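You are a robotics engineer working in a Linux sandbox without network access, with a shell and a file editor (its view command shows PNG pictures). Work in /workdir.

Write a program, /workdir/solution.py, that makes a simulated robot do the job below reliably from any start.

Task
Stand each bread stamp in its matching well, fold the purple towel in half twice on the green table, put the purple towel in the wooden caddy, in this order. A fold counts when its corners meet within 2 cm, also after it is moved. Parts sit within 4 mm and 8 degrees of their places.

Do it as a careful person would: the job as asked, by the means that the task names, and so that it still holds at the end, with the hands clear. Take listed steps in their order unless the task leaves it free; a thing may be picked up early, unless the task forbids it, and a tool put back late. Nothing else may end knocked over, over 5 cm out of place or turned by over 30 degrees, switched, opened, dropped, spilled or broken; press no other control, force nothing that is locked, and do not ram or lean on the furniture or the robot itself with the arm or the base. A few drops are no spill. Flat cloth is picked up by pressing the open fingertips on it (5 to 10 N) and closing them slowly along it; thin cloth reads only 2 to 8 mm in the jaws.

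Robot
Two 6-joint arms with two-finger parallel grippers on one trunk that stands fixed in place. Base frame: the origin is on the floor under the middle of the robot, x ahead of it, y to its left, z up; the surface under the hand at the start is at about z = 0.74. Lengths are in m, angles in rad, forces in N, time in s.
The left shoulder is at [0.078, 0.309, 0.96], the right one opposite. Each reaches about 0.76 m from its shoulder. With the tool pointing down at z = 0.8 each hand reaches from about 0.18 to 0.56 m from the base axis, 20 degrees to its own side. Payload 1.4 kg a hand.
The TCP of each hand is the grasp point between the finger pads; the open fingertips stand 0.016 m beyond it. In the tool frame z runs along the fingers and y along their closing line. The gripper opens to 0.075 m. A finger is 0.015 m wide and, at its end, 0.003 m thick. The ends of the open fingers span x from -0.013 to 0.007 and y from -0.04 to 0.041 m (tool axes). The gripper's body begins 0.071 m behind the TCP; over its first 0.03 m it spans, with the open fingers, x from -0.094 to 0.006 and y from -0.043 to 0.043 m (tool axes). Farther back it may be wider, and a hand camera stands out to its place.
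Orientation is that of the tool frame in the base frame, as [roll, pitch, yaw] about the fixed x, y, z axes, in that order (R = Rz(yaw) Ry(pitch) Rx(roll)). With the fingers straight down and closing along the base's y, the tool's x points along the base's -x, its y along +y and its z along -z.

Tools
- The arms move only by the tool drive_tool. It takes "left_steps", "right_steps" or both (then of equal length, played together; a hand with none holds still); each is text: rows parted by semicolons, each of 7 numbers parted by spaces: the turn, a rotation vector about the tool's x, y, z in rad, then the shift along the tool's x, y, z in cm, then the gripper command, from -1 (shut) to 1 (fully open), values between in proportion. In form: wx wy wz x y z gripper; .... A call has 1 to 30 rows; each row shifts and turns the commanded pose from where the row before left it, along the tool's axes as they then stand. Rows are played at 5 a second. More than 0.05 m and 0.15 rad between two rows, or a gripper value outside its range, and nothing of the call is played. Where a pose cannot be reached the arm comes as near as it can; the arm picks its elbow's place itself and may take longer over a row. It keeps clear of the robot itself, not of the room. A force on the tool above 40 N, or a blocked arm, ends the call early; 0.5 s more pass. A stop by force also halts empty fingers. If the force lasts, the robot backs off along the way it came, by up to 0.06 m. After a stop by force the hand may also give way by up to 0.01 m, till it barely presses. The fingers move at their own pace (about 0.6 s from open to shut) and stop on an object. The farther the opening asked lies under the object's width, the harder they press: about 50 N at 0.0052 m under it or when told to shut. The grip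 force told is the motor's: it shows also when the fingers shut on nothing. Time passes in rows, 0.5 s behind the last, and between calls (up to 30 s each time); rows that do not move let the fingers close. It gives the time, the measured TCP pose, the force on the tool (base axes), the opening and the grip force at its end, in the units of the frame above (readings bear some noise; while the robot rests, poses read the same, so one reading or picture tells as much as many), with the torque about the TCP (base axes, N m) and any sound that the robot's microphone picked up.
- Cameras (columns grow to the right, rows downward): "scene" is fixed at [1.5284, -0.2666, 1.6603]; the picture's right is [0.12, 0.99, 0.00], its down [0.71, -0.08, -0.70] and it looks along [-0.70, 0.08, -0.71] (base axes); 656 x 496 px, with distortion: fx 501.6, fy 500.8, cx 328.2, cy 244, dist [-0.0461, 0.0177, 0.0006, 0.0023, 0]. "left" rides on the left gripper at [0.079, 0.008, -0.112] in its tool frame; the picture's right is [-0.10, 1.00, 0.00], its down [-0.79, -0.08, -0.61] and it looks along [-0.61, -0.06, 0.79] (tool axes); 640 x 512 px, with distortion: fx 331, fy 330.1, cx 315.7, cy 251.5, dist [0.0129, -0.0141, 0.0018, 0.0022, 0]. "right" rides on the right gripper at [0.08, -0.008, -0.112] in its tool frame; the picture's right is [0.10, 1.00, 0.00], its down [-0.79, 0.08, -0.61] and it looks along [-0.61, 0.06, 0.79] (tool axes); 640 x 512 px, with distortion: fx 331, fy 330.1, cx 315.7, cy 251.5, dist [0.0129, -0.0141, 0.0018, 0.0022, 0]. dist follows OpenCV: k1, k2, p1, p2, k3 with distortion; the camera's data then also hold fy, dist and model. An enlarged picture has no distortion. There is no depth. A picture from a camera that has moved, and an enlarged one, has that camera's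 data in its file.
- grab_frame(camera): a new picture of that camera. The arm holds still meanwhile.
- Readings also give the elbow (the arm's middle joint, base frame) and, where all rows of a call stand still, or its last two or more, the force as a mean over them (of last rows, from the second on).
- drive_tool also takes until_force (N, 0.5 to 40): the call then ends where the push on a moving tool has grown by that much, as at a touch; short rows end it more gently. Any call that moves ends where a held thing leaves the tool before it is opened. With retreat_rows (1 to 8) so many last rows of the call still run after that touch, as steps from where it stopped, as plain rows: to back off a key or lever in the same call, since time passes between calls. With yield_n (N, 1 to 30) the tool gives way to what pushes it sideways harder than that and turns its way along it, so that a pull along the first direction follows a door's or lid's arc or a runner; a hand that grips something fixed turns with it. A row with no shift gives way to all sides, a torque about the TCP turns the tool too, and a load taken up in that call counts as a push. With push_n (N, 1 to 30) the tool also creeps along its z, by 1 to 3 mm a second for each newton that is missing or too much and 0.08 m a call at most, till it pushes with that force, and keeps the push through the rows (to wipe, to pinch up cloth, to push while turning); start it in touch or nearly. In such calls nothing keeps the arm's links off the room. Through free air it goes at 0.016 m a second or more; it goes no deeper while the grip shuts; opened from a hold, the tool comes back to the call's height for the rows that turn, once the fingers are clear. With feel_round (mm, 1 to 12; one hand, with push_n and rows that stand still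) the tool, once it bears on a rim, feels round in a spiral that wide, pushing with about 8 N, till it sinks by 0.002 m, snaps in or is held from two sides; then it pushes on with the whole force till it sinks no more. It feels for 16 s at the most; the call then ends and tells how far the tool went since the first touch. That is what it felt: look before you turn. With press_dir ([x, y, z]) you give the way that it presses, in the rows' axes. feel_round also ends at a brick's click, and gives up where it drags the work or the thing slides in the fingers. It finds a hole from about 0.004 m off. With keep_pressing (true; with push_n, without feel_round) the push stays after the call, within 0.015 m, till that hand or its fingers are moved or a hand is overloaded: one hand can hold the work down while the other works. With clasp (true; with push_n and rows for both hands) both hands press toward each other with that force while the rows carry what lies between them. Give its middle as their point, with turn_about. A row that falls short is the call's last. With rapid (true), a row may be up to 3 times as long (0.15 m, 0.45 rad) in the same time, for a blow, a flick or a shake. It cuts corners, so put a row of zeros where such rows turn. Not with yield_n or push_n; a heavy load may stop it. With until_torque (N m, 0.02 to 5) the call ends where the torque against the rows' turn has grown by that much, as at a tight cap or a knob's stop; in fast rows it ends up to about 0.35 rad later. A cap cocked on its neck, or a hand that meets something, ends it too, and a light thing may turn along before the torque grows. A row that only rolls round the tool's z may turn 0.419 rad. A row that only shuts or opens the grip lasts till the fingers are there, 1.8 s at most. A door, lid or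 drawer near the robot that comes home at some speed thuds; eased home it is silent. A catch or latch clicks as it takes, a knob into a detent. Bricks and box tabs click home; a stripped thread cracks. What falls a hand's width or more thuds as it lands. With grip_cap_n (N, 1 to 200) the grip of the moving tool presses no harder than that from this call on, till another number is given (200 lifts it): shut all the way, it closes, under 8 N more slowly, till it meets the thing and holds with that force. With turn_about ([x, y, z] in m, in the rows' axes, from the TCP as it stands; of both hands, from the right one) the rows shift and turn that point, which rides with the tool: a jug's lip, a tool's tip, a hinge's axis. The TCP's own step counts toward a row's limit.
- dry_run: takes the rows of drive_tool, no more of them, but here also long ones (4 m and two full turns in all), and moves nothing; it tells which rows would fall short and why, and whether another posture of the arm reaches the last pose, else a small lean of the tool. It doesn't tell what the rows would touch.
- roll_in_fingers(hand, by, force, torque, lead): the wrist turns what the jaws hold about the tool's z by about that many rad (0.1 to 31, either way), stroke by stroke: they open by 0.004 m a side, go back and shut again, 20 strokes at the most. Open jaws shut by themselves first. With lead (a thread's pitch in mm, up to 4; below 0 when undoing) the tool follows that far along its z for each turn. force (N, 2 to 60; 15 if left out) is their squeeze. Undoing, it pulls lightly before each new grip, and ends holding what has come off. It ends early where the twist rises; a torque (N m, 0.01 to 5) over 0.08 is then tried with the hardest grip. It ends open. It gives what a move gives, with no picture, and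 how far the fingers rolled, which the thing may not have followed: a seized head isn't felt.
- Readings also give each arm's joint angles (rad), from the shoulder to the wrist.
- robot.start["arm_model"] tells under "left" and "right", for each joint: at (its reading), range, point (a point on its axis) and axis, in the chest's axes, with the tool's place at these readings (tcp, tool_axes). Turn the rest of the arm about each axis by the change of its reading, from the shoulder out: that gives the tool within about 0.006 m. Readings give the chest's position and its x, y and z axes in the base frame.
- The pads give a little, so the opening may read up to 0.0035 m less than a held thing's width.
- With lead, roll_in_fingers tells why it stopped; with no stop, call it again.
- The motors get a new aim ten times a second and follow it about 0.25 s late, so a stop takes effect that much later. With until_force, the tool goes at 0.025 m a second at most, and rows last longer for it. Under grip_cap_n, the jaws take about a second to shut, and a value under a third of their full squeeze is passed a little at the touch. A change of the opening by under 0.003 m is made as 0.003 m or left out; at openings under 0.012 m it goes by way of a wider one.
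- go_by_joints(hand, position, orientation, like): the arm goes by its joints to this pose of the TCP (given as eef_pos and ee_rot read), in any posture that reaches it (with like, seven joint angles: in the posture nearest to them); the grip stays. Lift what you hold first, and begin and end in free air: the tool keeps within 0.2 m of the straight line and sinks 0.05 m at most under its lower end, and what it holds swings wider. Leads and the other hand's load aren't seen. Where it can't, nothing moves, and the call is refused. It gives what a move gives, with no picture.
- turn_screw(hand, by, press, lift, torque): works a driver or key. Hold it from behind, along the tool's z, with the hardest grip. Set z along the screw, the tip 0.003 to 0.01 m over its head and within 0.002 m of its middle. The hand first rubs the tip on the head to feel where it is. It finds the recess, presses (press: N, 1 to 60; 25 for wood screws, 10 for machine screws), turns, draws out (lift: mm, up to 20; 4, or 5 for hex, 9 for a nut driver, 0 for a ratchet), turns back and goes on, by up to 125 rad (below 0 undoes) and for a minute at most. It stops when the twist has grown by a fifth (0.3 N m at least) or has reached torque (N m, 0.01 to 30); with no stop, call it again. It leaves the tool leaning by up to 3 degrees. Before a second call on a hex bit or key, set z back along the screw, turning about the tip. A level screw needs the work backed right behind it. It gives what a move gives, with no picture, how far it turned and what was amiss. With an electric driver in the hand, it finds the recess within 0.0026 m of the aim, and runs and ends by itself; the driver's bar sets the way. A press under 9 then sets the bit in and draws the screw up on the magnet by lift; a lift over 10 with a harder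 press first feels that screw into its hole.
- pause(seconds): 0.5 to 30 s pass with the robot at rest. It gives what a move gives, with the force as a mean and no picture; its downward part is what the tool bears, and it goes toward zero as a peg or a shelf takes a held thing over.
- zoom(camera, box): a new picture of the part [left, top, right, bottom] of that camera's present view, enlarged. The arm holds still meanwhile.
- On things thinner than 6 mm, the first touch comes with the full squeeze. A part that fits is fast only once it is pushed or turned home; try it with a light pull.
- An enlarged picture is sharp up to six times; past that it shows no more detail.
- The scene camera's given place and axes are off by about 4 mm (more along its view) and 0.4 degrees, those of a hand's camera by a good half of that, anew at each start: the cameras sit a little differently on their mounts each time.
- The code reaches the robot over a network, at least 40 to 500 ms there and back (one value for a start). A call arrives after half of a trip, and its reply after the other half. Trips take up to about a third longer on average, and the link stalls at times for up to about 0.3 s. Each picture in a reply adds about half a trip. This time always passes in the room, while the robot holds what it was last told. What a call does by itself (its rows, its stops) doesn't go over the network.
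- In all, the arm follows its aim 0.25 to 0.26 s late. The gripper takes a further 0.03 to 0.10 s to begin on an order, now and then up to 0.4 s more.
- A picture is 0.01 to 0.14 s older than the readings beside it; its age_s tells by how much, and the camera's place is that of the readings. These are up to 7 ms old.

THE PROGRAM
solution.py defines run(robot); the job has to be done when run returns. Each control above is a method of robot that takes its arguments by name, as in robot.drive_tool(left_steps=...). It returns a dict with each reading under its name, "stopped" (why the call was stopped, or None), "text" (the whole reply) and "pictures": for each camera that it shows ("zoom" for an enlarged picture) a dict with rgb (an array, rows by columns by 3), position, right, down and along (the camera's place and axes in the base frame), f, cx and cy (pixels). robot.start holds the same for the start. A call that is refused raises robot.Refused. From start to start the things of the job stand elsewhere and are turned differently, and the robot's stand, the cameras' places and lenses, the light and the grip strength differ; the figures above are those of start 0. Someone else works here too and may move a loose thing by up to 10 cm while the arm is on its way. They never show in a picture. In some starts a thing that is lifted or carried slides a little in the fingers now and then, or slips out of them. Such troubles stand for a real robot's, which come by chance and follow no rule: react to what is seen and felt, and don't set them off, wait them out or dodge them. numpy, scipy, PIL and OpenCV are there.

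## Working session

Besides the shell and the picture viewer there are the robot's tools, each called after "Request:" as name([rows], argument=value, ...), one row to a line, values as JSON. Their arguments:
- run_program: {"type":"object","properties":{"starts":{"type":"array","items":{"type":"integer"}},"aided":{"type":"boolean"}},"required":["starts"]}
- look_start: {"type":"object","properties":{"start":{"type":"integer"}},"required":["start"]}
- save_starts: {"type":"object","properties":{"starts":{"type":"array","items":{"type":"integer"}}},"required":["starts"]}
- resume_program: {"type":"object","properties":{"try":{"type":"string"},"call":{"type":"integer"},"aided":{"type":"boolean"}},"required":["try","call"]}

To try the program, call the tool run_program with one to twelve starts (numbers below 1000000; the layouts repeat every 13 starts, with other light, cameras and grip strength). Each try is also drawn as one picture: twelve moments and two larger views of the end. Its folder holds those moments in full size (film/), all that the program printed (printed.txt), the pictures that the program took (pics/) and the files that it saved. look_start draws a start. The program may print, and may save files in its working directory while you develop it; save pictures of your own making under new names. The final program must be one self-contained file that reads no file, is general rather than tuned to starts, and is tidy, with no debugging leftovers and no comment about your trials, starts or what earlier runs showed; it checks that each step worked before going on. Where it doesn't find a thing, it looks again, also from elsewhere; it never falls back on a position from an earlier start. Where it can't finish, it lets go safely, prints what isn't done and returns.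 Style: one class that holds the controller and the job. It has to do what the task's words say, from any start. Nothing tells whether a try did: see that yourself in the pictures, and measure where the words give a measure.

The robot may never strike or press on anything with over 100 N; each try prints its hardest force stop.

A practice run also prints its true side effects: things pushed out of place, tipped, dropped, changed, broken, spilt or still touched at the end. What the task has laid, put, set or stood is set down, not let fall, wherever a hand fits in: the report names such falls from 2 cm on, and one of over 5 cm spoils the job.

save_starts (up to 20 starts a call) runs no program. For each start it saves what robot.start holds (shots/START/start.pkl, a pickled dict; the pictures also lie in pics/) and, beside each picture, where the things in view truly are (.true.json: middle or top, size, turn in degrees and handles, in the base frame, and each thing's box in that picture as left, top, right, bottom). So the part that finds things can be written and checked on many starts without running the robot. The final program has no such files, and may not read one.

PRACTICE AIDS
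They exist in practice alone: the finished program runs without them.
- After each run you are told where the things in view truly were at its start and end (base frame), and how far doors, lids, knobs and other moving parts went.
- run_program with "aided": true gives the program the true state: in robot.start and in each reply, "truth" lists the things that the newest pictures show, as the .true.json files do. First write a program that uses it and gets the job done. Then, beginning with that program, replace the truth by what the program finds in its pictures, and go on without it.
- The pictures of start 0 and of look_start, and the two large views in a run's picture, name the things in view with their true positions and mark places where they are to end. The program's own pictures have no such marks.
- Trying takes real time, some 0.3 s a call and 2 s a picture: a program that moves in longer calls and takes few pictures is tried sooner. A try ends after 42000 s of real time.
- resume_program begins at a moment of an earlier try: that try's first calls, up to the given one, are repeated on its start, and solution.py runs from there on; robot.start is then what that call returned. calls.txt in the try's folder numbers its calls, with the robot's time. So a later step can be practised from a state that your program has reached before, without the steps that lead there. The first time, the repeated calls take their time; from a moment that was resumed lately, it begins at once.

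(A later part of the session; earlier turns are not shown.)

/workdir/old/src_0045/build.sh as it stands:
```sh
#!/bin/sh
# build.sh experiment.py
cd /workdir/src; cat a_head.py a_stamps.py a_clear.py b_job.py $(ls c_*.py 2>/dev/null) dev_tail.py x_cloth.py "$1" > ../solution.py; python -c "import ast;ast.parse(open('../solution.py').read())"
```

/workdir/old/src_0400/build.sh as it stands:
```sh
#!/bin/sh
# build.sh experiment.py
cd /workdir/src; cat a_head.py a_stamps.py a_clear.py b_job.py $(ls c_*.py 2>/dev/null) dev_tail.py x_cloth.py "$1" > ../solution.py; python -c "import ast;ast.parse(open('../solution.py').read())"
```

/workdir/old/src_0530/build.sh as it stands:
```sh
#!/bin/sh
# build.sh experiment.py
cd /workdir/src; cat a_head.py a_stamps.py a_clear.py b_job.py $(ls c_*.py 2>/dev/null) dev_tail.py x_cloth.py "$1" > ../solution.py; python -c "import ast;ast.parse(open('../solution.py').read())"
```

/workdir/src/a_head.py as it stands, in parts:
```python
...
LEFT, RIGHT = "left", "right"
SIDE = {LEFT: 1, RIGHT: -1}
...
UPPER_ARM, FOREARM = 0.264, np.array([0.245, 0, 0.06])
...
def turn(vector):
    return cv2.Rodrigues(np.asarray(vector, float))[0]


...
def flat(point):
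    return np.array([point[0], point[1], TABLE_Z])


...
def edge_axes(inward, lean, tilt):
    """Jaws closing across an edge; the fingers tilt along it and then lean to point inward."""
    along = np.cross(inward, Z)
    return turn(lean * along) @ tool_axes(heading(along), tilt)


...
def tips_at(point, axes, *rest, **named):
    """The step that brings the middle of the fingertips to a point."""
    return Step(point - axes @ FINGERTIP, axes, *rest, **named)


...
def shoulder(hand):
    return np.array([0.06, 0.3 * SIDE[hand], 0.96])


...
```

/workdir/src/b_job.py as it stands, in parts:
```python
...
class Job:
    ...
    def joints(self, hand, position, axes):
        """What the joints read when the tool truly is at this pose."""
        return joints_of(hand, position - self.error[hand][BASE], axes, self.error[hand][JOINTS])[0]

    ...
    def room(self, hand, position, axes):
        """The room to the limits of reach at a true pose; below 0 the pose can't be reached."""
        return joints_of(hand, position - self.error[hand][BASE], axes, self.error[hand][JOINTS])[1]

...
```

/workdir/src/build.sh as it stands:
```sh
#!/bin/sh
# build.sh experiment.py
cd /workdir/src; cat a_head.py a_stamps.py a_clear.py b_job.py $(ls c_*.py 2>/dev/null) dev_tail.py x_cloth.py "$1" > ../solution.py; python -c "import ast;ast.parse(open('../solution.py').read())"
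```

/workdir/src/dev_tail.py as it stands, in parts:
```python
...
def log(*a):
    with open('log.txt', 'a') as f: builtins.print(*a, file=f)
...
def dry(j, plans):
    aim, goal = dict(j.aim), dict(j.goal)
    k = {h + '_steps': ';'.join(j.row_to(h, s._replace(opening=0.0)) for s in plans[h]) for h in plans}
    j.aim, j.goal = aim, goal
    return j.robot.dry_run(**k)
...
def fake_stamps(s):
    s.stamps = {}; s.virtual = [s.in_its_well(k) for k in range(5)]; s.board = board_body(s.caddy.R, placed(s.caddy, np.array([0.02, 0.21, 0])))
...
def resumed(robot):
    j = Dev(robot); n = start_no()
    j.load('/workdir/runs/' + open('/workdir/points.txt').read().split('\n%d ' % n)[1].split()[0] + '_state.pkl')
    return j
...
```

```bash
cd /workdir && cat src/dev_tail.py; for e in e66 e87 e88 e90; do echo "## $e"; cat src/$e.py; done; cat src/release.py; cat src/g.sh; cat points.txt trials.txt
```

```text
import builtins, os, pickle, time
np.set_printoptions(precision=4, suppress=True, linewidth=170)
def log(*a):
    with open('log.txt', 'a') as f: builtins.print(*a, file=f)
def things(r): return {t['name'] + ('_top' if 'top' in t else ''): t for t in r.get('truth', [])}
def start_no(): return int(os.getcwd().split('start')[-1].split('_')[0])
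class Spy:
    def __init__(s, robot): s.r = robot; s.start = robot.start; s.Refused = robot.Refused; s.truth = things(robot.start); s.n = 0; s.pics = []
    def __getattr__(s, name):
        def call(**kw):
            r = getattr(s.r, name)(**kw); s.n += 1; s.truth.update(things(r)); s.last = r
            x = [l for l in r['text'].split('\n') if not l.startswith(('left_', 'right_', 'chest', 'clock', 'left joints', 'right joints'))]
            if any(x) and name == "drive_tool": log('  TEXT', s.n, ' '.join(x)[:300])
            if 'out of reach' in r['text']: log('  ROWS', {k: str(v)[:300] for k, v in kw.items()}, r['text'])
            return r
        return call
class Dev(Job):
    def __init__(s, robot):
        super().__init__(Spy(robot))
    def drive(s, *a, **k):
        r = super().drive(*a, **k)
        if s.overview is not None: s.save()
        return r
    def show(s, *hands, tag=''):
        for h in hands:
            p, R = s.pose(h); g, G = s.goal[h][:2]
            dq = joints_of(h, *s.read_pose(h))[0] - joints_of(h, *s.aim[h])[0]
            log(tag, '#%d' % s.robot.n, h[0], 't', s.reading['clock'], p, 'err', ((p - g) * 1000).round(1), np.degrees(G @ turn_between(G, R)).round(1), 'dq', (dq * 1000).round(), 'F', s.reading[h + '_force'], 'w', s.width(h), s.reading[h + '_grip_force'])
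    def towel(s, tag=''):
        t = s.robot.truth['purple towel']
        C = np.array(t['own_corners']); D = np.linalg.norm(C[:, None] - C[None], axis=2)
        u = unit((np.array(t['centre']) - C.mean(0)) * [1, 1, 0]); a = turn(-0.62 * Z) @ u; rel = (C[:0:-1] - C[0]) @ np.array([a, -np.cross(a, Z), Z]).T
        if D.max() < 0.09: log('TOWEL', tag, '#%d' % s.robot.n, 'at', C[0].round(3), 'loop,closed,up', *(rel * 1000).round().astype(int), 'max', round(D.max() * 1000), 'top', t['top_z'], 'open', t['lies_open'])
        else: log('TOWEL', tag, '#%d' % s.robot.n, C.round(3).tolist(), '1-0, 2-3', *((C[[1, 2]] - C[[0, 3]]) * 1000).round().astype(int), 'top', t['top_z'], 'open', t['lies_open'])
        return C
    def save(s, name='state.pkl'):
        pickle.dump({k: v for k, v in s.__dict__.items() if k not in ('robot', 'reading', 'fit_log') and not k.startswith('overview')} | dict(goal={h: tuple(g) for h, g in s.goal.items()}, overview=Record(K=s.overview.K, R=s.overview.R, t=s.overview.t, image=np.zeros((*s.overview.image.shape[:2], 0)))), open('%03d_' % s.robot.n + name, 'wb'))
    def load(s, f):
        d = pickle.load(open(f, 'rb')); s.__dict__.update(d)
        s.goal = {h: Step(*g) for h, g in d['goal'].items()}; s.overview.image = np.zeros((496, 656, 0))
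    def z(s, p, w=0.6, tag=''):
        s.scene_view(np.array(p, float), w); return s.towel(tag)

def dry(j, plans):
    aim, goal = dict(j.aim), dict(j.goal)
    k = {h + '_steps': ';'.join(j.row_to(h, s._replace(opening=0.0)) for s in plans[h]) for h in plans}
    j.aim, j.goal = aim, goal
    return j.robot.dry_run(**k)
Dev.note = lambda s, **k: log('  note', '#%d' % s.robot.n, ' '.join(f'{a} {np.round(b, 4)}' for a, b in k.items()))
def _peek(s, p, tag, w=0.4):
    s.z(p, w, tag); log('    widths', s.width(LEFT), s.width(RIGHT))
Dev.peek = _peek
def _find_folded(s, *a, **k):
    P = Job.find_folded(s, *a, **k); s.towel('seen'); s.save(); return P
Dev.find_folded = _find_folded
def _bodies(s, without=None): return Job.bodies(s, without) + getattr(s, 'virtual', [])
Dev.bodies = _bodies
def fake_stamps(s):
    s.stamps = {}; s.virtual = [s.in_its_well(k) for k in range(5)]; s.board = board_body(s.caddy.R, placed(s.caddy, np.array([0.02, 0.21, 0])))
def _find_towel(s):
    T = Job.find_towel(s); C = s.towel('flat'); log('   found', T.middle, C.mean(0), heading(T.across), T.whole); return T
Dev.find_towel = _find_towel
def _calibrate(s):
    Job.calibrate(s); s.off = s.caddy.t - s.robot.truth['wooden caddy']['centre']; s.off[2] = 0; s.save()
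    log('CAL off', s.off, 'yaw', heading(s.caddy.R[:, 0]), 'corner', s.table_corner, 'chi', (s.fit_log.fun[39:] ** 2).mean().round(2), len(s.fit_log.fun), *[(s.error[h] * 1000).round().astype(int) for h in SIDE])
Dev.calibrate = _calibrate
def true_mid(s, kind):
    t = s.robot.truth.get(STAMP_NAMES[kind] + ' bread stamp')
    return (np.array(t['centre']) + s.off, t['tilt']) if t else (np.zeros(3), None)
def report(s, tag, stamp):
    c, tilt = true_mid(s, stamp.kind)
    log('   ', tag, '#%d' % s.robot.n, 't', s.reading['clock'], 'kind', stamp.kind, 'est-true', ((placed(stamp, 0.046 * Z) - c) * 1000).round(1), 'tilt', round(np.degrees(np.arccos(min(1, stamp.R[2, 2]))), 1), tilt, 'true-well', ((c - 0.046 * Z - s.well(stamp.kind)) * 1000).round(1), 'w', s.width(LEFT))
def keep(s, view, tag):
    v = Record(**{k: x for k, x in vars(view).items() if k not in ('chance', 'image')}, rgb=np.uint8(view.image.clip(0, 255).round()))
    pickle.dump(dict(view=v, truth=dict(s.robot.truth), off=getattr(s, 'off', None), caddy=s.caddy, board=s.board, stamps=s.stamps, held=s.held, pose=s.pose(LEFT), corner=s.table_corner), open('%03d_%s.view' % (s.robot.n, tag), 'wb'))
    return view
Dev.hand_view = lambda s, hand: keep(s, Job.hand_view(s, hand), hand)
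Dev.scene_view = lambda s, *a: keep(s, Job.scene_view(s, *a), 'scene')
def _survey(s):
    Job.survey(s); b = s.robot.truth['stamp board']
    log('SURVEY board', ((s.board.t - b['centre'] - s.off) * 1000).round(1), np.degrees(heading(s.board.R[:, 0])).round(1), b['yaw'] - 90)
    for st in s.stamps.values(): report(s, 'found', st)
    s.save()
Dev.survey = _survey
def _see_held(s, view, *a):
    st = Job.see_held(s, view, *a); report(s, 'held', st); return st
Dev.see_held = _see_held
def desc(A):
    az = heading(A[:, 1]) - np.pi / 2; return 'az %d tilt %d' % ((np.degrees(az) + 180) % 360 - 180, np.degrees(np.arctan2(A[:, 2] @ level(az), -A[2, 2])))
def _take(s, stamp, grasp):
    log('TAKE #%d' % s.robot.n, stamp.kind, 'cost %.2f' % grasp.cost, grasp.along, desc(grasp.step.axes), 'real %d' % (time.time() - T0)); Job.take(s, stamp, grasp)
Dev.take = _take
def _release(s, opening):
    k = s.held.kind; log('    release', desc(s.goal[LEFT].axes))
    try: Job.release(s, opening)
    finally:
        if k in s.stamps: report(s, 'SET', s.stamps[k])
    s.save()
Dev.release = _release
T0 = time.time()
def print(*a): log('PRINT', *a); builtins.print(*a)
def _settle(s, *a, **k):
    n = s.robot.n; Job.settle(s, *a, **k); log('    settle', s.robot.n - n, ((s.pose(LEFT)[0] - s.goal[LEFT].position) * 1000).round(1))
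Dev.settle = _settle
Dev.peek_hand = lambda s, tag: s.hand_view(LEFT) if getattr(s, 'verbose', 0) else None
def _raw(j, tag, p):
    if not getattr(j, 'verbose', 0): return
    h = min(SIDE, key=j.width); j.scene_view(np.array(p, float) + 0.08 * Y, 0.5); t = j.robot.truth['purple towel']; C = np.array(t['own_corners'])
    log(tag, '#%d' % j.robot.n, 'tip', ((j.tip(h) - j.off) * 1000).round(), *(C * 1000).round().astype(int), 'top', t['top_z'], 'w', j.width(h))
Dev.raw = _raw
P = dict(gap=0.048, out=0.01, at=0.072, rise=0.004, push=4, stages=3)
def next_trial():
    import json
    L = open('/workdir/trials.txt').read().strip().split('\n')
    open('/workdir/trials.txt', 'w').write('\n'.join(L[1:]) + '\n')
    P.update(eval('dict(' + L[0] + ')')); log('TRIAL', L[0])
def resumed(robot):
    j = Dev(robot); n = start_no()
    j.load('/workdir/runs/' + open('/workdir/points.txt').read().split('\n%d ' % n)[1].split()[0] + '_state.pkl')
    return j
def _attempt(s, step):
    log('=====', step.__name__, s.robot.n, 't', s.reading['clock'], 'real', round(time.time() - T0))
    if s.overview is not None: s.save()
    return Job.attempt(s, step)
Dev.attempt = _attempt
P['d'] = (0, 0)
def _peek_both(s, spots):
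    if not getattr(s, 'verbose', 0): return
    C = np.array(s.flat_corners) + s.off; a = unit((C[0] - C[1]) * [1, 1, 0]); m = (C[0] + C[1]) / 2
    log('RES pinch', [round(1000 * (spots[h] - m) @ a, 1) for h in SIDE], [round(1000 * (s.tip(h) - m) @ a, 1) for h in SIDE], [round(1000 * (s.tip(h) - m) @ np.cross(a, Z), 1) for h in SIDE], [s.width(h) for h in SIDE])
    for h in SIDE: s.hand_view(h)
Dev.peek = _peek_both
def _find_towel2(s):
    T = _find_towel(s); s.flat_corners = s.robot.truth['purple towel']['own_corners']; return T
Dev.find_towel = _find_towel2
## e66
def run(robot):
    j = Dev(robot); j.calibrate(); fake_stamps(j)
    for step in (j.fold_lengthwise, j.fold_across, j.stow_towel):
        log('=====', step.__name__, j.robot.n, 'real', round(time.time() - T0)); step()
    log('real', time.time() - T0)
## e87
def run(robot):
    j = resumed(robot); P.update(); fake_stamps(j); self = j; hand = RIGHT
    edge, grip, side, tail = flat([0.3605, -0.6344]), flat([0.3605, -0.652]), flat([0.2884, -0.6161]), flat([0.2964, -0.1883])
    along, across, inward = Y, X, Y
    def rel(p): return (1000 * np.array([(p - tail) @ -along, (p - tail) @ across, p[2] - TABLE_Z])).round().astype(int)
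    def truth(tag):
        self.hand_view(RIGHT); C = np.array(self.robot.truth['purple towel']['own_corners']) + self.off; log('RES', tag, *[rel(c) for c in C], 'tip', rel(self.tip(RIGHT)), self.width(RIGHT))
    def lower_tip(out, up, most, opening, **named):
        axes = edge_axes(inward, most, tilt)
        return tips_at(edge - out * inward + up * Z + opening / 2 * axes[:, 1], axes, opening, **named)
    tilt = 0.55
    around = [lower_tip(0.026, 0.02, 0.4, 0.072), lower_tip(0.025, -0.02, 0.5, 0.072), lower_tip(0.001, -0.028, 0.7, 0.072)]
    up = [lower_tip(0.001, -0.006, 0.7, 0.045), lower_tip(-0.001, 0.004, 0.7, 0.02), Step(rows=1)]
    shut = lower_tip(-0.001, 0.004, 0.7, 0.0, rows=3)
    log('RES rooms', [round(float(j.room(hand, *s[:2])), 2) for s in around + up[:2] + [shut]], [j.joints(hand, *s[:2]).round(2) for s in (around[0], shut)])
    truth('look'); self.travel(hand, around[0]); truth('over')
    self.lead({hand: around[1:2]}, 0.02); truth('down'); self.lead({hand: around[2:]}, 0.02); truth('under')
    self.lead({hand: up}, 0.01); truth('up')
    self.drive({hand: [shut, Step(rows=3)]}, grip_cap_n=40); truth('shut')
    start = flat(self.tip(RIGHT)); bite, aside = (edge - grip) @ along, (start - side) @ across
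    def held(point, height, lean, *rest, **named):
        return self.leaning(RIGHT, point + height * Z, edge_axes(Y, lean, tilt), X, *rest, **named)
    self.lead({RIGHT: [held(start + 0.005 * along, 0.03, 0.6)]}, 0.03); truth('lift')
    self.lead({RIGHT: [held(start + 0.04 * along, 0.08, 0.3), held(start + 0.12 * along, 0.14, 0)]}, 0.03); truth('high')
    end = tail + aside * across - (bite - 0.002) * along
    self.lead({RIGHT: [held(end - 0.19 * along, 0.145, -0.35), held(end - 0.11 * along, 0.1, -0.55), held(end - 0.04 * along, 0.045, -0.7)]}, 0.025); truth('B')
    self.lead({RIGHT: [held(end - 0.005 * along, 0.028, -0.7), held(end, 0.018, -0.7), Step(rows=1)]}, 0.025); truth('end')
    self.lead({RIGHT: [Step(opening=0.016, rows=3)]}); truth('open')
    self.lead({RIGHT: [held(end + 0.032 * along, 0.022, -0.7), held(end + 0.035 * along, 0.1, -0.3)]}, 0.02); truth('free')
## e88
def run(robot):
    j = resumed(robot); P.update(L=0.055, R=0.055, taut=0.005, yawL=0, yawR=0, dL=0, dR=0, twistL=0, twistR=0, pitchL=0); next_trial(); fake_stamps(j); self = j
    towel = j.find_towel(); spots = j.middle_spots(towel); axes = {h: j.middle_axes(h, towel, spots[h]) for h in SIDE}
    def at(hand, height, *rest, **named): return tips_at(spots[hand] + height * Z, axes[hand], *rest, **named)
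    j.lead(j.swing({h: at(h, 0.03, 0.04) for h in SIDE}))
    for h in SIDE:
        k = h[0].upper(); spots[h] = j.see_middle(h, towel, spots[h]) + SIDE[h] * (0.055 - P[k]) * towel.along + P['d' + k] * towel.across
        axes[h] = j.middle_axes(h, Record(along=turn(P['yaw' + k] * Z) @ towel.along), spots[h])
    j.pinch(list(SIDE), spots, axes); j.lead({h: [at(h, 0.02, push=0, rows=2)] for h in SIDE})
    for h in SIDE: log('RES', (stripes_beside(j.hand_view(h), j.tip(h), towel.across) * 1000).round().astype(int), j.width(h), round(np.arccos(-axes[h][2, 2]), 2))
    taut = np.linalg.norm(spots[LEFT] - spots[RIGHT]) / 2 + P['taut']; edge = flat([self.table_corner[0], self.caddy.t[1] - 0.41])
    def held(hand, ahead, height, *rest, **named):
        straight = turn(P['pitchL'] * (hand == LEFT) * Y) @ turn((P['twist' + hand[0].upper()] - heading(towel.across)) * Z) @ axes[hand]
        return self.leaning(hand, edge + [ahead, SIDE[hand] * taut - (P['L'] - P['R']) / 2, height], straight, -Y, *rest, **named)
    self.lead({hand: [held(hand, towel.middle[0] - edge[0] - 0.06, 0.13), held(hand, -0.03, 0.17), held(hand, -0.03, 0.05)] for hand in SIDE}, 0.03)
    self.lead({hand: [held(hand, 0.09, 0.035), held(hand, 0.16, 0.015), held(hand, 0.172, 0.012, 0.024, rows=2),
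                      held(hand, 0.19, 0.012, rows=2), held(hand, 0.18, 0.065)] for hand in SIDE}, 0.02)
    j.scene_view(edge + [0.1, 0, 0], 0.55); t = j.robot.truth['purple towel']; C = np.array(t['own_corners'])
    log('RES', *((C[[1, 2]] - C[[0, 3]]) * 1000).round().astype(int), t['top_z'], 'real', round(time.time() - T0))
## e90
class Lite(Job):
    def __init__(s, robot): super().__init__(Spy(robot))
    save, load, note = Dev.save, Dev.load, Dev.note
    def drive(s, *a, **k):
        r = super().drive(*a, **k)
        if s.overview is not None: s.save()
        return r
    def raw(s, *a, **k): pass
    peek = raw
    show = Dev.show
    def attempt(s, step):
        log('=====', step.__name__, s.robot.n, 't', s.reading['clock'], 'real', round(time.time() - T0)); return super().attempt(step)
    def hand_view(s, hand): return keep(s, super().hand_view(hand), hand)
    def scene_view(s, *a): return keep(s, super().scene_view(*a), 'scene')
    def take(s, stamp, grasp):
        log('TAKE #%d' % s.robot.n, stamp.kind, 'cost %.2f' % grasp.cost, grasp.along, desc(grasp.step.axes)); super().take(stamp, grasp)
    def calibrate(s):
        super().calibrate(); log('CAL', s.caddy.t, heading(s.caddy.R[:, 0]), s.table_corner, 'chi', (s.fit_log.fun[39:] ** 2).mean().round(2))
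def run(robot):
    j = Lite(robot); j.run(); log('real', time.time() - T0)
"""Builds the final solution.py: the sources without the development lines."""
import re, ast, glob, os
os.chdir('/workdir/src')
text = ''.join(open(f).read() for f in ['a_head.py', 'a_stamps.py', 'a_clear.py', 'b_job.py'] + sorted(glob.glob('c_*.py')))
lines = [l for l in text.split('\n') if not re.match(r'\s*self\.(note|show|raw|peek)\(|\s*self\.fit_log', l)]
text = '\n'.join(lines).rstrip('\n') + '\n\n\ndef run(robot):\n    Job(robot).run()\n'
ast.parse(text)
assert not re.search(r"\bP\[|\.note\(|\.raw\(|\.show\(|log\(\'", text)
open('../solution.py', 'w').write(text)
print(len(text.split('\n')), 'lines')
cd /workdir; date; for d in $(ls -dtr runs/* | tail -${1:-1}); do echo == $d; grep 'RES\|TOWEL seen\|PRINT\|TEXT\|note.* across\|up \[\|bite\|jut\|note.* lean\|^real' $d/log.txt | sed 's/  */ /g; s/\[\[0.*\]\] 1-0/1-0/; s/stripes.*//; s/ note //;s/TOWEL seen//' | awk '{k=$0; sub(/^ *#[0-9]+/,"",k); if (k!=p) print; p=k}' | cut -c1-170; grep -A30 Traceback $d/printed.txt | grep -v '\^\|~~' | cut -c1-160 | tail -5; done

9 111_start9/021
1 128_start1/009
6 092_start6/035
1004 117_start1004/173
13 116_start13/172
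1007 135_start1007/138
1001 142_start1001/055
1005 140_start1005/026
```

```bash
cd /workdir && cat src/c_a_stamps.py src/c_b_stamps.py
```

```text
    # ---- planning the moves of the stamps

    def bodies(self, without=None):
        return [self.caddy, self.board] + [stamp for kind, stamp in self.stamps.items() if kind != without]

    def well(self, kind):
        return placed(self.caddy, WELLS[kind])

    def in_well(self, stamp):
        miss = stamp.t - self.well(stamp.kind)
        return np.hypot(*miss[:2]) < 0.008 and abs(miss[2]) < 0.008 and stamp.R[2, 2] > 0.985

    def pose_costs(self, positions, axes, opening, bodies):
        """How tight, in reach and in space, these poses of the left hand are, along with the ways to and from them."""
        shifts = 0 * Z, 0.03 * Z, 0.03 * backing(axes), HOVER * backing(axes)
        room, gap = np.min([self.room(LEFT, positions + shift, axes) for shift in shifts], 0), np.full(len(axes), 0.02)
        for shift in shifts:
            open_ = (room > 0.03) & (gap > 0.003)
            gap[open_] = np.minimum(gap[open_], hand_gaps((positions + shift)[open_], axes[open_], opening, bodies))
        return np.where((room > 0.03) & (gap > 0.003), 4 * (0.25 - room).clip(0) + 150 * (0.011 - gap).clip(0), np.inf)

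    def grasps(self, stamp):
        """The ways to take a stamp, cheapest first: of each sort, tilt and side the best. A firm one suits to stand it up."""
        way, stands = stamp.R[:, 2], stamp.R[2, 2] > 0.7
        angles = np.array(list(product(np.radians(np.arange(-35, 65, 3)), np.arange(36) * np.pi / 18)))
        level_axes = np.array([tool_axes(heading(way) + azimuth, tilt) for tilt, azimuth in angles])
        sorts = [(0, 0.066, 0, 0, 0.048, True)]  # cost, place along the stamp and along the fingers, roll about the stamp, opening, firm
        if not stands:
            wide = min(FULL_OPENING, 2 * HEAD_RADIUS[stamp.kind] + 0.02)
            sorts += [(0.3, 0.052, 0, 0, 0.048, True), (0.3, 0.066, 0, 0, 0.07, False), (1, 0.018, 0, 0, wide, False)]
            sorts += [(cost, along, 0.007, roll, wide, False) for cost, along in ((2, 0.018), (4, 0.011)) for roll in (0, 0.4, -0.4)]
        floor, found = stamp.t[2] + lowest_point(stamp.kind, way), []
        for cost, along, depth, roll, opening, firm in sorts:
            axes = (axes_along(way) if stands else turn(roll * way)) @ level_axes
            positions, skew = placed(stamp, along * Z) - axes @ [-0.003 + 0.7 * depth, 0, depth], abs(np.arcsin(axes[:, :, 1] @ way))
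            lowest = floor + 0.002 - 0.016 * axes[:, 2, 2] + abs(axes[:, 2, :2]) @ [0.008, opening / 2]
            positions[:, 2] = np.maximum(positions[:, 2], lowest)
            some = np.flatnonzero(skew < (0.01 if firm else 0.9 if along > 0.03 else 0.4))
            slant = np.arccos(-axes[some, :, 2] @ way) if firm and not stands else angles[some, 0]
            costs = cost + 2 * skew[some] + 0.8 * abs(slant - 0.35) + self.pose_costs(positions[some], axes[some], opening, self.bodies())
            costs += sum(1.0 * ((axes[some] * failed).sum((1, 2)) > 2.9) for failed in self.failed_grasps[stamp.kind])
            groups = angles[some, 0] + 10 * (not stands) * (np.cos(angles[some, 1]) > 0)
            for group in set(groups[costs < np.inf]):
                best = np.where(groups == group, costs, np.inf).argmin()
                found.append(Record(cost=costs[best], step=Step(positions[some[best]], axes[some[best]], opening), firm=firm, along=along))
        return sorted(found, key=lambda grasp: grasp.cost)

    def placings(self, stamp, step, goals, upright):
        """The cheapest ways to set a stamp, held as by this step, on one of the goals: standing, or else lying."""
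        way = stamp.R[:, 2]
        wanted = Z if upright else resting_way(stamp.kind, heading(way))
        spins = np.array([turn(angle * Z) for angle in np.arange(-18, 18) * np.pi / 18] * len(goals))
        turns, goals = spins @ axes_along(wanted) @ axes_along(way).T, np.repeat(goals, 36, 0)
        origins = goals - 0.046 * turns @ way * [1, 1, 0] - lowest_point(stamp.kind, wanted) * Z
        positions, axes = origins + turns @ (step.position - stamp.t), turns @ step.axes
        costs = self.pose_costs(positions, axes, step.opening, self.bodies(stamp.kind))
        costs += 0.15 * abs(self.joints(LEFT, positions, axes) - self.joints(LEFT, *step[:2])).max(1)
        if not upright:  # lying across the way from the shoulder, and not far from it, a stamp is easily stood up
            out = goals - flat(shoulder(LEFT))
            costs += 10 * abs(np.linalg.norm(out, axis=1) - 0.42) + abs((unit(out) * (turns @ way)).sum(1))
        return [Record(cost=costs[i], step=Step(positions[i], axes[i], 0.0), goal=goals[i], stamp=stamp_body(stamp.kind, turns[i] @ stamp.R, origins[i]))
                for i in np.argsort(costs)[:6] if costs[i] < np.inf]

    def free_spots(self, kind):
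        """Places on the table, left of the caddy, with room for a stamp and the hand."""
        spots = table_grid(self.table_corner + [0.22, TABLE_LENGTH - 0.25, 0], (0.15, 0.18), 0.03, 0).reshape(-1, 3)
        rings = spots[:, None] + np.array([reach * level(angle) + height * Z for reach in (0, 0.025, 0.05) for angle in range(6) for height in (0.008, 0.02)])
        spots = spots[gaps(rings, self.bodies(kind)).min(1) > 0.006]
        return spots[np.argsort(abs(np.linalg.norm(spots - flat(shoulder(LEFT)), axis=1) - 0.42))[:12]]

    def standing_move(self, stamp, goals):
        """The cheapest move that stands a stamp on one of the goals, or None."""
        best = None
        for grasp in self.grasps(stamp):
            if grasp.firm and (best is None or grasp.cost < best.cost):
                for placing in self.placings(stamp, grasp.step, goals, True)[:1]:
                    if best is None or grasp.cost + placing.cost < best.cost:
                        best = Record(cost=grasp.cost + placing.cost, stamp=stamp, grasp=grasp, goals=placing.goal[None], upright=True)
        return best

    def fetching_move(self, stamp, spots):
        """The move that lays a stamp where it can best be stood up, or None."""
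        choices = [(grasp.cost + placing.cost, grasp, placing) for grasp in self.grasps(stamp)[:8]
                   for placing in self.placings(stamp, grasp.step, spots, False)[:1]]
        for cost, grasp, placing in sorted(choices, key=lambda choice: choice[0]):
            return Record(cost=cost, stamp=stamp, grasp=grasp, goals=spots, upright=False)
        return None

    def move_for(self, stamp, stage):
        """A stamp's move into its well (stage 0), to stand on the table (1) or to lie within easy reach (2)."""
        goals = self.free_spots(stamp.kind) if stage else self.well(stamp.kind)[None]
        move = len(goals) and (self.fetching_move if stage == 2 else self.standing_move)(stamp, goals)
        if move:
            move.cost += 2 * stage - 0.15 * stamp.kind
        return move

    def next_move(self, stamps):
        """The best move among these stamps; the far wells come first, as nearer stamps would hide them."""
        moves = []
        for stage in range(3):
            if min([move.cost for move in moves], default=np.inf) > 2 * stage:
                moves += filter(None, [self.move_for(stamp, stage) for stamp in stamps if stage < 2 or stamp.R[2, 2] <= 0.7])
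        if not moves:
            raise Trouble("there is no way to take the " + " or the ".join(STAMP_NAMES[stamp.kind] for stamp in stamps) + " stamp")
        return min(moves, key=lambda move: move.cost)

    # ---- handling the stamps

    def follow_caddy(self, scene):
        """Follows the caddy, and the stamps in it, to where a view from the scene camera shows it; returns how far that is."""
        old, moved, seated = self.caddy, Record(**vars(self.caddy)), self.seated()
        shift, score = best_shift(scene, moved, 60, seated)
        if score > 1.2 * best_shift(scene, moved, 2, seated)[1]:
            moved.t = on_level(scene, project(scene, moved.t) + shift, TABLE_Z)
        fit = align_flat([scene], moved, others=seated)
        self.note(caddy_share=fit.share, moved=moved.t - self.caddy.t, shift=shift, score=score)
        if fit.share < 0.35:
            self.find_caddy()
        elif np.linalg.norm(moved.t - old.t) > 0.002:
            self.caddy = moved
        self.stamps.update({stamp.kind: self.in_its_well(stamp.kind) for stamp in seated})
        return np.linalg.norm(self.caddy.t - old.t)

    def in_its_well(self, kind):
        return stamp_body(kind, np.eye(3), self.well(kind))

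    def seated(self):
        return [stamp for stamp in self.stamps.values() if self.in_well(stamp)]

    def survey(self):
        """Finds the caddy, the board and every stamp, looking from more sides while one is missing."""
        middle, seated = placed(self.caddy, np.array([0.04, 0.17, 0.03])), [stamp.kind for stamp in self.seated()]
        views = [self.scene_view(middle, 0.78)]
        self.follow_caddy(views[0])
        self.stamps, self.board = {}, board_body(*find_rectangle(views[0], (BOARD, WHITE, WOOD), (0.16, 0.04), TABLE_Z + 0.01, [self.caddy]))
        align_flat(views, self.board, others=[self.caddy])

        def on_table(points):
            return (points[:, 0] > self.table_corner[0] - 0.02) & (abs(points - middle) < [0.38, 0.4, 1]).all(1)

        def beside_caddy(points):
            return on_table(points) & ~covers(self.caddy, points)

        for point, swerve, allowed, least in ((self.board.t - 0.04 * Y, 1.2, beside_caddy, 0.3), (self.well(WHITE), 1.2, on_table, 0.3),
                                              (middle, -0.6, on_table, 0.3), (self.board.t + 0.08 * Y, 0, on_table, 0.3), (middle, 0.4, on_table, 0.15)):
            views.append(self.look_at(LEFT, flat(point) + 0.03 * Z, 0.36, 0.4, swerve=swerve))
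            self.fix_view(views[-1], [self.in_its_well(kind) for kind in seated])
            for kind in (RED, BLUE, GREEN, WHITE, YELLOW):
                if kind not in self.stamps:
                    at_home = self.in_its_well(kind)
                    score = score_stamp(views, at_home, self.bodies(), (3, 2)) + 0.1 * (kind in seated)
                    stamp = find_stamp(views, kind, self.bodies(), allowed)
                    self.note(kind=kind, score=stamp.score, seated=score, off=at_home.t - self.well(kind))
                    if score > max(0.12, 0.5 * stamp.score) and self.in_well(at_home):
                        self.stamps[kind] = self.in_its_well(kind)
                    elif stamp.score > least:
                        let_rest(views, stamp, self.bodies())
                        self.stamps[kind] = stamp
            if len(self.stamps) == len(WELLS):
                break

    def fix_view(self, view, others=()):
        """Corrects the camera of a hand's picture by the caddy; returns whether that is seen well enough."""
        axes, origin = view.R, view.t
        fit = align_camera(view, self.caddy, 12, (0.015, 0.003), others)
        self.note(caddy=fit.share, count=fit.count, values=fit.values)
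        if fit.share < 0.4 or fit.count < 100:
            view.R, view.t = axes, origin
        return view.t is not origin

    def go(self, *steps, pace=0.035):
        self.lead({LEFT: steps}, pace)

    def settle(self, step, back, within):
        """Brings the tool to a step from a little way back, till it truly rests there.

        The soft joints stop short by their friction, but alike each time that they come the same way.
        """
        for tries in range(4):
            self.go(step._replace(position=step.position + back, rows=2), step, pace=0.015)
            (position, axes), goal = self.pose(LEFT), self.goal[LEFT]
            miss = (position - goal.position) * [1, 1, 0.4]
            if tries == 3 or np.linalg.norm(miss) + 0.05 * np.linalg.norm(turn_between(axes, goal.axes)) < within:
                return
            self.trim[LEFT] = self.trim[LEFT] + (0.9 - 0.15 * tries) * (self.joints(LEFT, *goal[:2]) - self.joints(LEFT, position, axes)).clip(-0.04, 0.04)

    def raised(self, step, rise, hand=LEFT):
        """The step moved up, and toward the shoulder as far as the arm's reach asks for."""
        inward = unit(flat(shoulder(hand)) - flat(step.position))
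        positions = step.position + rise * (Z + np.arange(0, 2, 0.1)[:, None] * inward)
        return step._replace(position=positions[(self.room(hand, positions, step.axes) > 0.02).argmax()])

    def travel(self, hand, end):
        """Leads a hand, with the stamp that it may hold, to a step by the lowest way that keeps clear."""
        self.trim[hand], start = np.zeros(6), self.goal[hand]
        end = end._replace(opening=start.opening if end.opening is None else end.opening, push=0.0)
        bodies, routes = self.bodies(self.held and self.held.kind), []
        for top in min(start.position[2], end.position[2]) + np.arange(0.01, 0.2, 0.02):
            up, down = (self.raised(step, max(0, top - step.position[2]), hand) for step in (start, end))
            corners = [start, up, *self.sweep(hand, up, down), end]
            poses = [between(*pair, part) for pair in zip(corners, corners[1:]) for part in np.linspace(0, 1, 7)[1:]]
            positions, axes = np.array([pose.position for pose in poses]), np.array([pose.axes for pose in poses])
            gap = hand_gaps(positions, axes, end.opening if self.held is None else self.width(hand), bodies)
            if self.held:
                gap = np.minimum(gap, gaps(positions[:, None] + stamp_points(self.held) @ axes.transpose(0, 2, 1), bodies).min(1))
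            away = np.minimum(*(np.linalg.norm(positions - step.position, axis=1) for step in (start, end)))
            lack = (np.minimum(0.014, 0.3 * away) - gap).max() + 10 * max(0, -self.room(hand, positions, axes).min())
            routes.append((max(lack, 0) + 0.001 * top, corners))
            if lack <= 0:
                break
        self.note(routes=len(routes), lack=lack)
        self.lead({hand: min(routes, key=lambda route: route[0])[1][1:]}, 0.028 if self.held else 0.04)

    def see_held(self, view):
        """Notes how the stamp sits in the hand, if a picture shows that well enough; returns it as it hangs in the room."""
        pose, others, fits = self.pose(LEFT), self.bodies(self.held.kind), []
        for swing, slide in product((0, 0.2, -0.2, 0.45, -0.45), (0, 0.008, -0.008, 0.017)):
            stamp = carried(self.held, HAND, (pose[0], pose[1] @ turn(swing * Y)))
            stamp.t = stamp.t - slide * stamp.R[:, 2]
            fit = align_stamp([view], stamp, others, (10, 5, 3, 2), 0.002, 0.1)
            fits.append((fit.share * (fit.count > 25) - 0.1 * abs(swing) - 3 * abs(slide), stamp))
            if fits[0][0] > 0.4:
                break
        stamp = max([(0.2, carried(self.held, HAND, pose)), *fits], key=lambda fit: fit[0])[1]
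        self.note(held=max(fit[0] for fit in fits), first=fits[0][0], count=fit.count)
        if self.width(LEFT) < 0.012:
            raise Trouble(f"the {STAMP_NAMES[stamp.kind]} stamp has left the hand")
        self.held = carried(stamp, pose, HAND)
        return stamp

    def take(self, stamp, grasp):
        """Looks at a stamp from close by, grips it where it is now and lifts it."""
        step, others, failed = grasp.step, self.bodies(stamp.kind), self.failed_grasps[stamp.kind]
        failed.append(step.axes)
        self.travel(LEFT, step._replace(position=step.position + HOVER * backing(step.axes)))
        view, seen = self.hand_view(LEFT), stamp_body(stamp.kind, stamp.R, stamp.t)
        seen.t = seen.t + view.R[:, :2] @ best_shift(view, seen, 20, others)[0] / view.K[0, 0] * np.linalg.norm(seen.t - view.t)
        fit = align_stamp([view], seen, others, (6, 4, 2), 0.002, [0.01, 0.01, 0.05])
        self.note(seen=fit.share, count=fit.count, shift=seen.t - stamp.t, way=seen.R[:, 2])
        if fit.share < 0.35 / len(failed) or seen.R[:, 2] @ stamp.R[:, 2] < 0.97:
            raise Trouble(f"the {STAMP_NAMES[stamp.kind]} stamp is not where it was")
        self.stamps[stamp.kind] = seen
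        spin = turn(np.cross(stamp.R[:, 2], seen.R[:, 2]))
        position, axes = seen.t + spin @ (step.position - stamp.t), spin @ step.axes
        self.settle(Step(position + 0.012 * backing(axes), axes), 0.03 * backing(axes), 0.003)
        self.go(Step(position - 0.002 * Z))
        self.held = carried(seen, self.pose(LEFT), HAND)
        self.held.t[1] -= placed(self.held, grasp.along * Z)[1]
        self.go(Step(opening=0.0), Step(rows=1))
        if self.width(LEFT) < 0.012:
            self.held = None
            raise Trouble(f"the fingers missed the {STAMP_NAMES[stamp.kind]} stamp")
        self.trim[LEFT] = np.zeros(6)
        self.go(self.raised(self.goal[LEFT], 0.035), pace=0.018)
        failed.pop()

    def put(self, goals, upright, opening):
        """Carries the stamp over one of the goals, aims it there by the hand's picture and sets it down."""
        stamp = self.see_held(self.hand_view(LEFT)) if upright else carried(self.held, HAND, self.pose(LEFT))
        placings = self.placings(stamp, Step(*self.pose(LEFT), opening), goals, upright)
        if not placings:
            raise Trouble(f"the {STAMP_NAMES[stamp.kind]} stamp sits badly in the hand")
        step, goal, into_well = placings[0].step, placings[0].goal, covers(self.caddy, placings[0].goal)
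        rise = 0.023 if into_well else 0.008
        self.travel(LEFT, self.raised(step, rise + 0.012))
        for _ in range(5):
            position, axes = self.pose(LEFT)
            if upright:
                view, up = self.hand_view(LEFT), Z
                stamp = self.see_held(view)
                if into_well:
                    goal, up = self.see_well(view, stamp)
                spin = turn(np.cross(stamp.R[:, 2], up))
                step = Step(goal + spin @ (position - stamp.t), spin @ axes)
                self.note(fix=step.position + rise * Z - position, spin=turn_between(axes, step.axes))
            self.settle(step._replace(position=step.position + rise * Z), 0.02 * Z, 0.0013 if into_well else 0.004)
            if np.linalg.norm(turn_between(axes, step.axes)) < 0.12:
                self.go(Step(step.position + 0.004 * Z), Step(step.position - 0.004 * Z), pace=0.008)
                self.note(over=self.pose(LEFT)[0] - step.position)
                if self.pose(LEFT)[0][2] < step.position[2] + 0.007:
                    return self.release(opening)
                self.go(self.raised(step, rise + 0.015))
        raise Trouble(f"the {STAMP_NAMES[stamp.kind]} stamp does not go down at its place")

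    def see_well(self, view, stamp):
        """The bottom of a stamp's well and the way up from it, as seen from the hand that holds the stamp."""
        fixed = Record(**vars(view))
        if not self.fix_view(fixed, [stamp, *self.bodies(stamp.kind)[1:]]):
            raise Trouble("the caddy is not where it was")
        caddy = carried(self.caddy, (fixed.t, fixed.R), (view.t, view.R))
        return placed(caddy, WELLS[stamp.kind]), caddy.R[:, 2]

    def release(self, opening):
        """Lets go of the stamp, backs off and checks that it stays as it was set."""
        stamp, (position, axes) = carried(self.held, HAND, self.pose(LEFT)), self.goal[LEFT][:2]
        kind, into_well = stamp.kind, np.linalg.norm(stamp.t - self.well(stamp.kind)) < 0.015
        self.stamps[kind], self.held = self.in_its_well(kind) if into_well else stamp, None
        self.go(Step(opening=opening), Step(position + 0.03 * backing(axes)), Step(position + HOVER * backing(axes)), pace=0.018)
        view, stamp, others = self.hand_view(LEFT), Record(**vars(self.stamps[kind])), self.bodies(kind)
        if into_well:
            self.fix_view(view, self.bodies()[1:])
        fit = align_stamp([view], stamp, others, (10, 5, 3, 2), 0.002, 0.05)
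        self.note(left=fit.share, count=fit.count, values=fit.values, well=stamp.t - self.well(kind))
        if fit.share < 0.35 or into_well and not self.in_well(stamp):
            raise Trouble(f"the {STAMP_NAMES[kind]} stamp did not stay as it was set")
        if not into_well:
            let_rest([view], stamp, others)
            self.stamps[kind] = stamp

    def set_stamp_down(self):
        """Puts a stamp that the left hand may still hold on the table, if need be right where it is."""
        for upright in (True, False):
            if self.held and self.width(LEFT) > 0.012:
                with suppress(Trouble):
                    self.put(self.free_spots(self.held.kind), upright, 0.06)
        if self.held and self.width(LEFT) > 0.012:
            height = stamp_points(carried(self.held, HAND, self.pose(LEFT)))[:, 2].min() - TABLE_Z
            with suppress(Trouble):
                self.drive({LEFT: [Step(self.goal[LEFT].position - height * Z)]}, until_force=8)
        self.held = None

    def clear_hand(self, hand):
        """Opens a hand as far as it takes to let go, and lifts it clear."""
        self.trim[hand], step = np.zeros(6), self.goal[hand]
        steps = [Step(opening=max(step.opening, min(FULL_OPENING, self.width(hand) + 0.018)))]
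        if step.position[2] < TABLE_Z + 0.12:
            step = self.raised(step._replace(position=step.position - 0.025 * step.axes[:, 2], opening=None, push=0.0), 0.025, hand)
            steps += [step, self.raised(step, max(0, TABLE_Z + 0.19 - step.position[2]), hand)]
        with suppress(Trouble):
            self.drive({hand: steps}, 0.025)

    def stand_stamps(self):
        """Brings every stamp into its well, and looks at all of them again after a mishap and at the end."""
        for _ in range(4):
            try:
                self.survey()
                if len(self.seated()) == len(WELLS):
                    return self.park(LEFT)
                for _ in range(12):
                    waiting = [stamp for stamp in self.stamps.values() if not self.in_well(stamp)]
                    if waiting:
                        move = self.next_move(waiting)
                        self.take(move.stamp, move.grasp)
                        self.put(move.goals, move.upright, move.grasp.step.opening)
            except Trouble as trouble:
                print(f"Looking again: {trouble}.")
            self.set_stamp_down()
            self.clear_hand(LEFT)
        raise Trouble("not every stamp stands in its well")
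```

```bash
cd /workdir && ls runs | tail -15; cut -c1-230 runs/142_start1001/log.txt | tail -45
```

```text
141_start1001
142_start1001
142_start1008
142_start1010
142_start1011
143_start1001
144_start1005
145_start1005
146_start1005
147_start1005
148_start1005
149_start1005
150_start1005
151_start1005
152_start1005
  note #62 miss [0.0017 0.0009 0.0166] w 0.0026
TOWEL seen #65 at [ 0.3   -0.19   0.741] loop,closed,up [-11   6   4] [-18   8   0] [  8 -10   2] max 31 top 0.775 open 0.27
===== stow_towel 65 real 553
TOWEL seen #66 at [ 0.3   -0.19   0.741] loop,closed,up [-11   6   4] [-18   8   0] [  8 -10   2] max 31 top 0.775 open 0.27
  note #66 length 0.2327 breadth 0.1632 miss [-0.0442 -0.1428  0.    ] angle 1.571
  note #66 slide [ 0.  0. -1.] jaws [0.6313 0.7756 0.    ] shift [0.0442 0.1428 0.    ] angle 1.631
  note #66 routes 1 lack -0.006
  note #70 routes 1 lack -0.006
TOWEL seen #72 at [ 0.308 -0.231  0.741] loop,closed,up [-11   7   5] [-17   9   0] [ 7 -8  2] max 29 top 0.773 open 0.27
  note #72 length 0.2351 breadth 0.1705 miss [-0.0015 -0.0025  0.    ] angle 0.0431
TOWEL seen #73 at [ 0.308 -0.231  0.741] loop,closed,up [-11   7   5] [-17   9   0] [ 7 -8  2] max 29 top 0.773 open 0.27
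  note #75 rough [ 0.294  -0.1517  0.74  ] side [ 0.3295 -0.2457  0.74  ] hem [ 0.2895 -0.1887  0.74  ] edge [ 0.2702 -0.1887  0.74  ]
  note #75 length 0.2354 breadth 0.1709 angle 0.0479 short 0.0369 aside -0.0028
  note #75 slide [ 0.5646  0.     -0.8253] jaws [0. 1. 0.] shift [-0.0385  0.0034  0.    ] angle 0.0479
  note #75 routes 1 lack -0.006
  note #78 lack 0.0118
  note #79 lack -0.0016
  note #80 routes 1 lack -0.006
TOWEL seen #82 at [ 0.278 -0.235  0.741] loop,closed,up [-12   6   4] [-17   8  -4] [ 8 -9  2] max 30 top 0.773 open 0.27
  note #84 rough [ 0.2571 -0.1574  0.74  ] side [ 0.2997 -0.249   0.74  ] hem [ 0.2569 -0.1952  0.74  ] edge [ 0.2714 -0.1952  0.74  ]
  note #84 length 0.2353 breadth 0.1717 angle -0.0286 short 0.003 aside 0.0029
  note #85 caddy_share 0.9216 moved [-0.     -0.0001  0.    ] shift [0 0] score 0.8436999917030334
  note #85 routes 1 lack -0.006
  TEXT 87 left hand out of reach, approached as far as the arm can: row 2 (row 2: the arm would meet the robot's body; short by 0.017 m and 0.035 rad)
  ROWS {'left_steps': '-0.04224 -0.00123 0.01121 0.62116 -0.88249 1.52339 0.92000;-0.04225 -0.00119 0.01121 0.61703 -0.95371 1.48489 0.92000;-0.06260 -0.00100 0.01692 0.23663 0.74559 0.62241 0.92000;-0.06263 -0.00094 0.01691 0.256
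left_eef_pos: [0.2595, -0.2105, 0.7823]
left_ee_rot: [2.637, 0.334, 1.47]
left_force: [-0.5, -1.1, 0.9]
left_ft_torque: [0.05, 0.0, -0.01]
left_width: 0.072
left_grip_force: 0.0
left_joint angles: [1.333, 1.018, 0.0, 1.197, 0.447, 1.939, -0.344]
left_elbow: [0.1182, 0.0619, 1.099]
left hand out of reach, approached as far as the arm can: row 2 (row 2: the arm would meet the robot's body; short by 0.017 m and 0.035 rad)
right_eef_pos: [0.2402, -0.4226, 1.063]
right_ee_rot: [-3.139, 0.337, 2.587]
right_force: [0.8, -1.3, 0.2]
right_ft_torque: [0.01, 0.0, 0.0]
right_width: 0.0747
right_grip_force: 0.1
right_joint angles: [-0.599, -0.288, 0.0, 1.73, 1.365, 1.559, -0.04]
right_elbow: [0.0148, -0.269, 1.213]
left joints allow a turn about the tool's z of: [0.0, -0.524]
chest position: [0.0001, 0.0, 0.96]
chest axes: [[1.0, 0.0, 0.0], [0.0, 1.0, 0.0], [0.0, 0.0, 1.0]]
```

```bash
cd /workdir && sed -n '80,88p' runs/142_start1001/calls.txt | cut -c1-120; ls runs/142_start1001/*state.pkl | tail -4
sed -i 's#^1001 .*#1001 142_start1001/086#' points.txt
cat > src/e89.py <<'EOF'
def elbow_of(hand, q):
    side = SIDE[hand]; A = turn(-side * q[0] * Z); p = shoulder(hand) + A @ (0.02 * X); out = []
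    for angle, link in ((q[1], UPPER_ARM * Z), (q[2] - np.pi / 2, FOREARM), (q[3], 0.074 * X)):
        A = A @ turn(angle * Y); p = p + A @ link; out.append(p)
    return np.array(out)
def run(robot):
    j = resumed(robot); fake_stamps(j); hand = LEFT; inward = X
    import re
    def lower_tip(edge, out, up, lean, tilt, opening):
        axes = edge_axes(inward, lean, tilt)
        return tips_at(edge - out * inward + up * Z + opening / 2 * axes[:, 1], axes, opening, 0.0)
    for y in (-0.195,):
        edge = flat([0.2714, y])
        for tilt in (0.3, 0.45, 0.6, 0.75, 0.9):
            for out, up in ((0.025, -0.02), (0.001, -0.028)):
                for lean in (0.15, 0.25, 0.35, 0.45, 0.55, 0.7):
                    s = lower_tip(edge, out, up, lean, tilt, 0.072)
                    if j.room(hand, *s[:2]) < 0: log('RES', y, tilt, out, lean, 'no room'); continue
                    r = dry(j, {hand: [s]}); q = j.joints(hand, *s[:2])
                    m = re.search(r'\((row.*?)\)', r['text'])
                    log('RES', y, tilt, out, lean, 'room %.2f' % j.room(hand, *s[:2]), *(elbow_of(hand, q) * 1000).round().astype(int), r['text'][:150].replace('\n', ' '))
EOF
sh src/build.sh e89.py
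```

```text
80 158.2 s drive_tool
81 163.9 s drive_tool
82 164.1 s zoom
83 169.4 s drive_tool
84 169.6 s grab_frame
85 170.1 s zoom
86 172.8 s drive_tool
87 173.9 s drive_tool
runs/142_start1001/082_state.pkl
runs/142_start1001/083_state.pkl
runs/142_start1001/086_state.pkl
runs/142_start1001/087_state.pkl
```

Request:
resume_program(try="142_start1001", call=86, aided=true)

```text
start 1001: the program ran to its end; ended at 184 s after 60 calls; force stops 0; side effects: none; picture: runs/153_start1001/film.png
truly, at the start (base frame, m): wooden caddy middle [0.476, 0.097, 0.755], turned 89.0 degrees; smallest bread stamp middle [0.487, 0.3, 0.796], turned 90.0 degrees; small bread stamp middle [0.647, 0.314, 0.796], turned 8.0 degrees; medium bread stamp middle [0.314, 0.441, 0.757], turned -160.0 degrees; large bread stamp middle [0.426, 0.3, 0.796], turned 90.0 degrees; largest bread stamp middle [0.559, 0.333, 0.796], turned -11.0 degrees; purple towel middle [0.459, -0.414, 0.74], its own corners [[0.664, -0.215, 0.741], [0.353, -0.155, 0.742], [0.262, -0.606, 0.741], [0.573, -0.655, 0.715]], 100% lying open; green table top [0.67, -0.03, 0.74], turned 90.0 degrees; wooden caddy top [0.476, 0.061, 0.748], turned 89.0 degrees; stamp board middle [0.49, 0.3, 0.745], turned 90.0 degrees
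truly, at the end (base frame, m): wooden caddy middle [0.476, 0.097, 0.755], turned 89.0 degrees; smallest bread stamp middle [0.487, 0.3, 0.796], turned 90.0 degrees; small bread stamp middle [0.647, 0.314, 0.796], turned 8.0 degrees; medium bread stamp middle [0.314, 0.441, 0.757], turned -160.0 degrees; large bread stamp middle [0.426, 0.3, 0.796], turned 90.0 degrees; largest bread stamp middle [0.559, 0.333, 0.796], turned -11.0 degrees; purple towel middle [0.376, -0.152, 0.745], its own corners [[0.278, -0.235, 0.741], [0.286, -0.244, 0.743], [0.261, -0.228, 0.737], [0.266, -0.23, 0.745]], 27% lying open; green table top [0.67, -0.03, 0.74], turned 90.0 degrees; wooden caddy top [0.476, 0.061, 0.748], turned 89.0 degrees
truly, parts that move: noodle machine crank turns from 0 (shut) to 360 (open) degrees: -0 at the start, -0 to -0 on the way, -0 at the end
```

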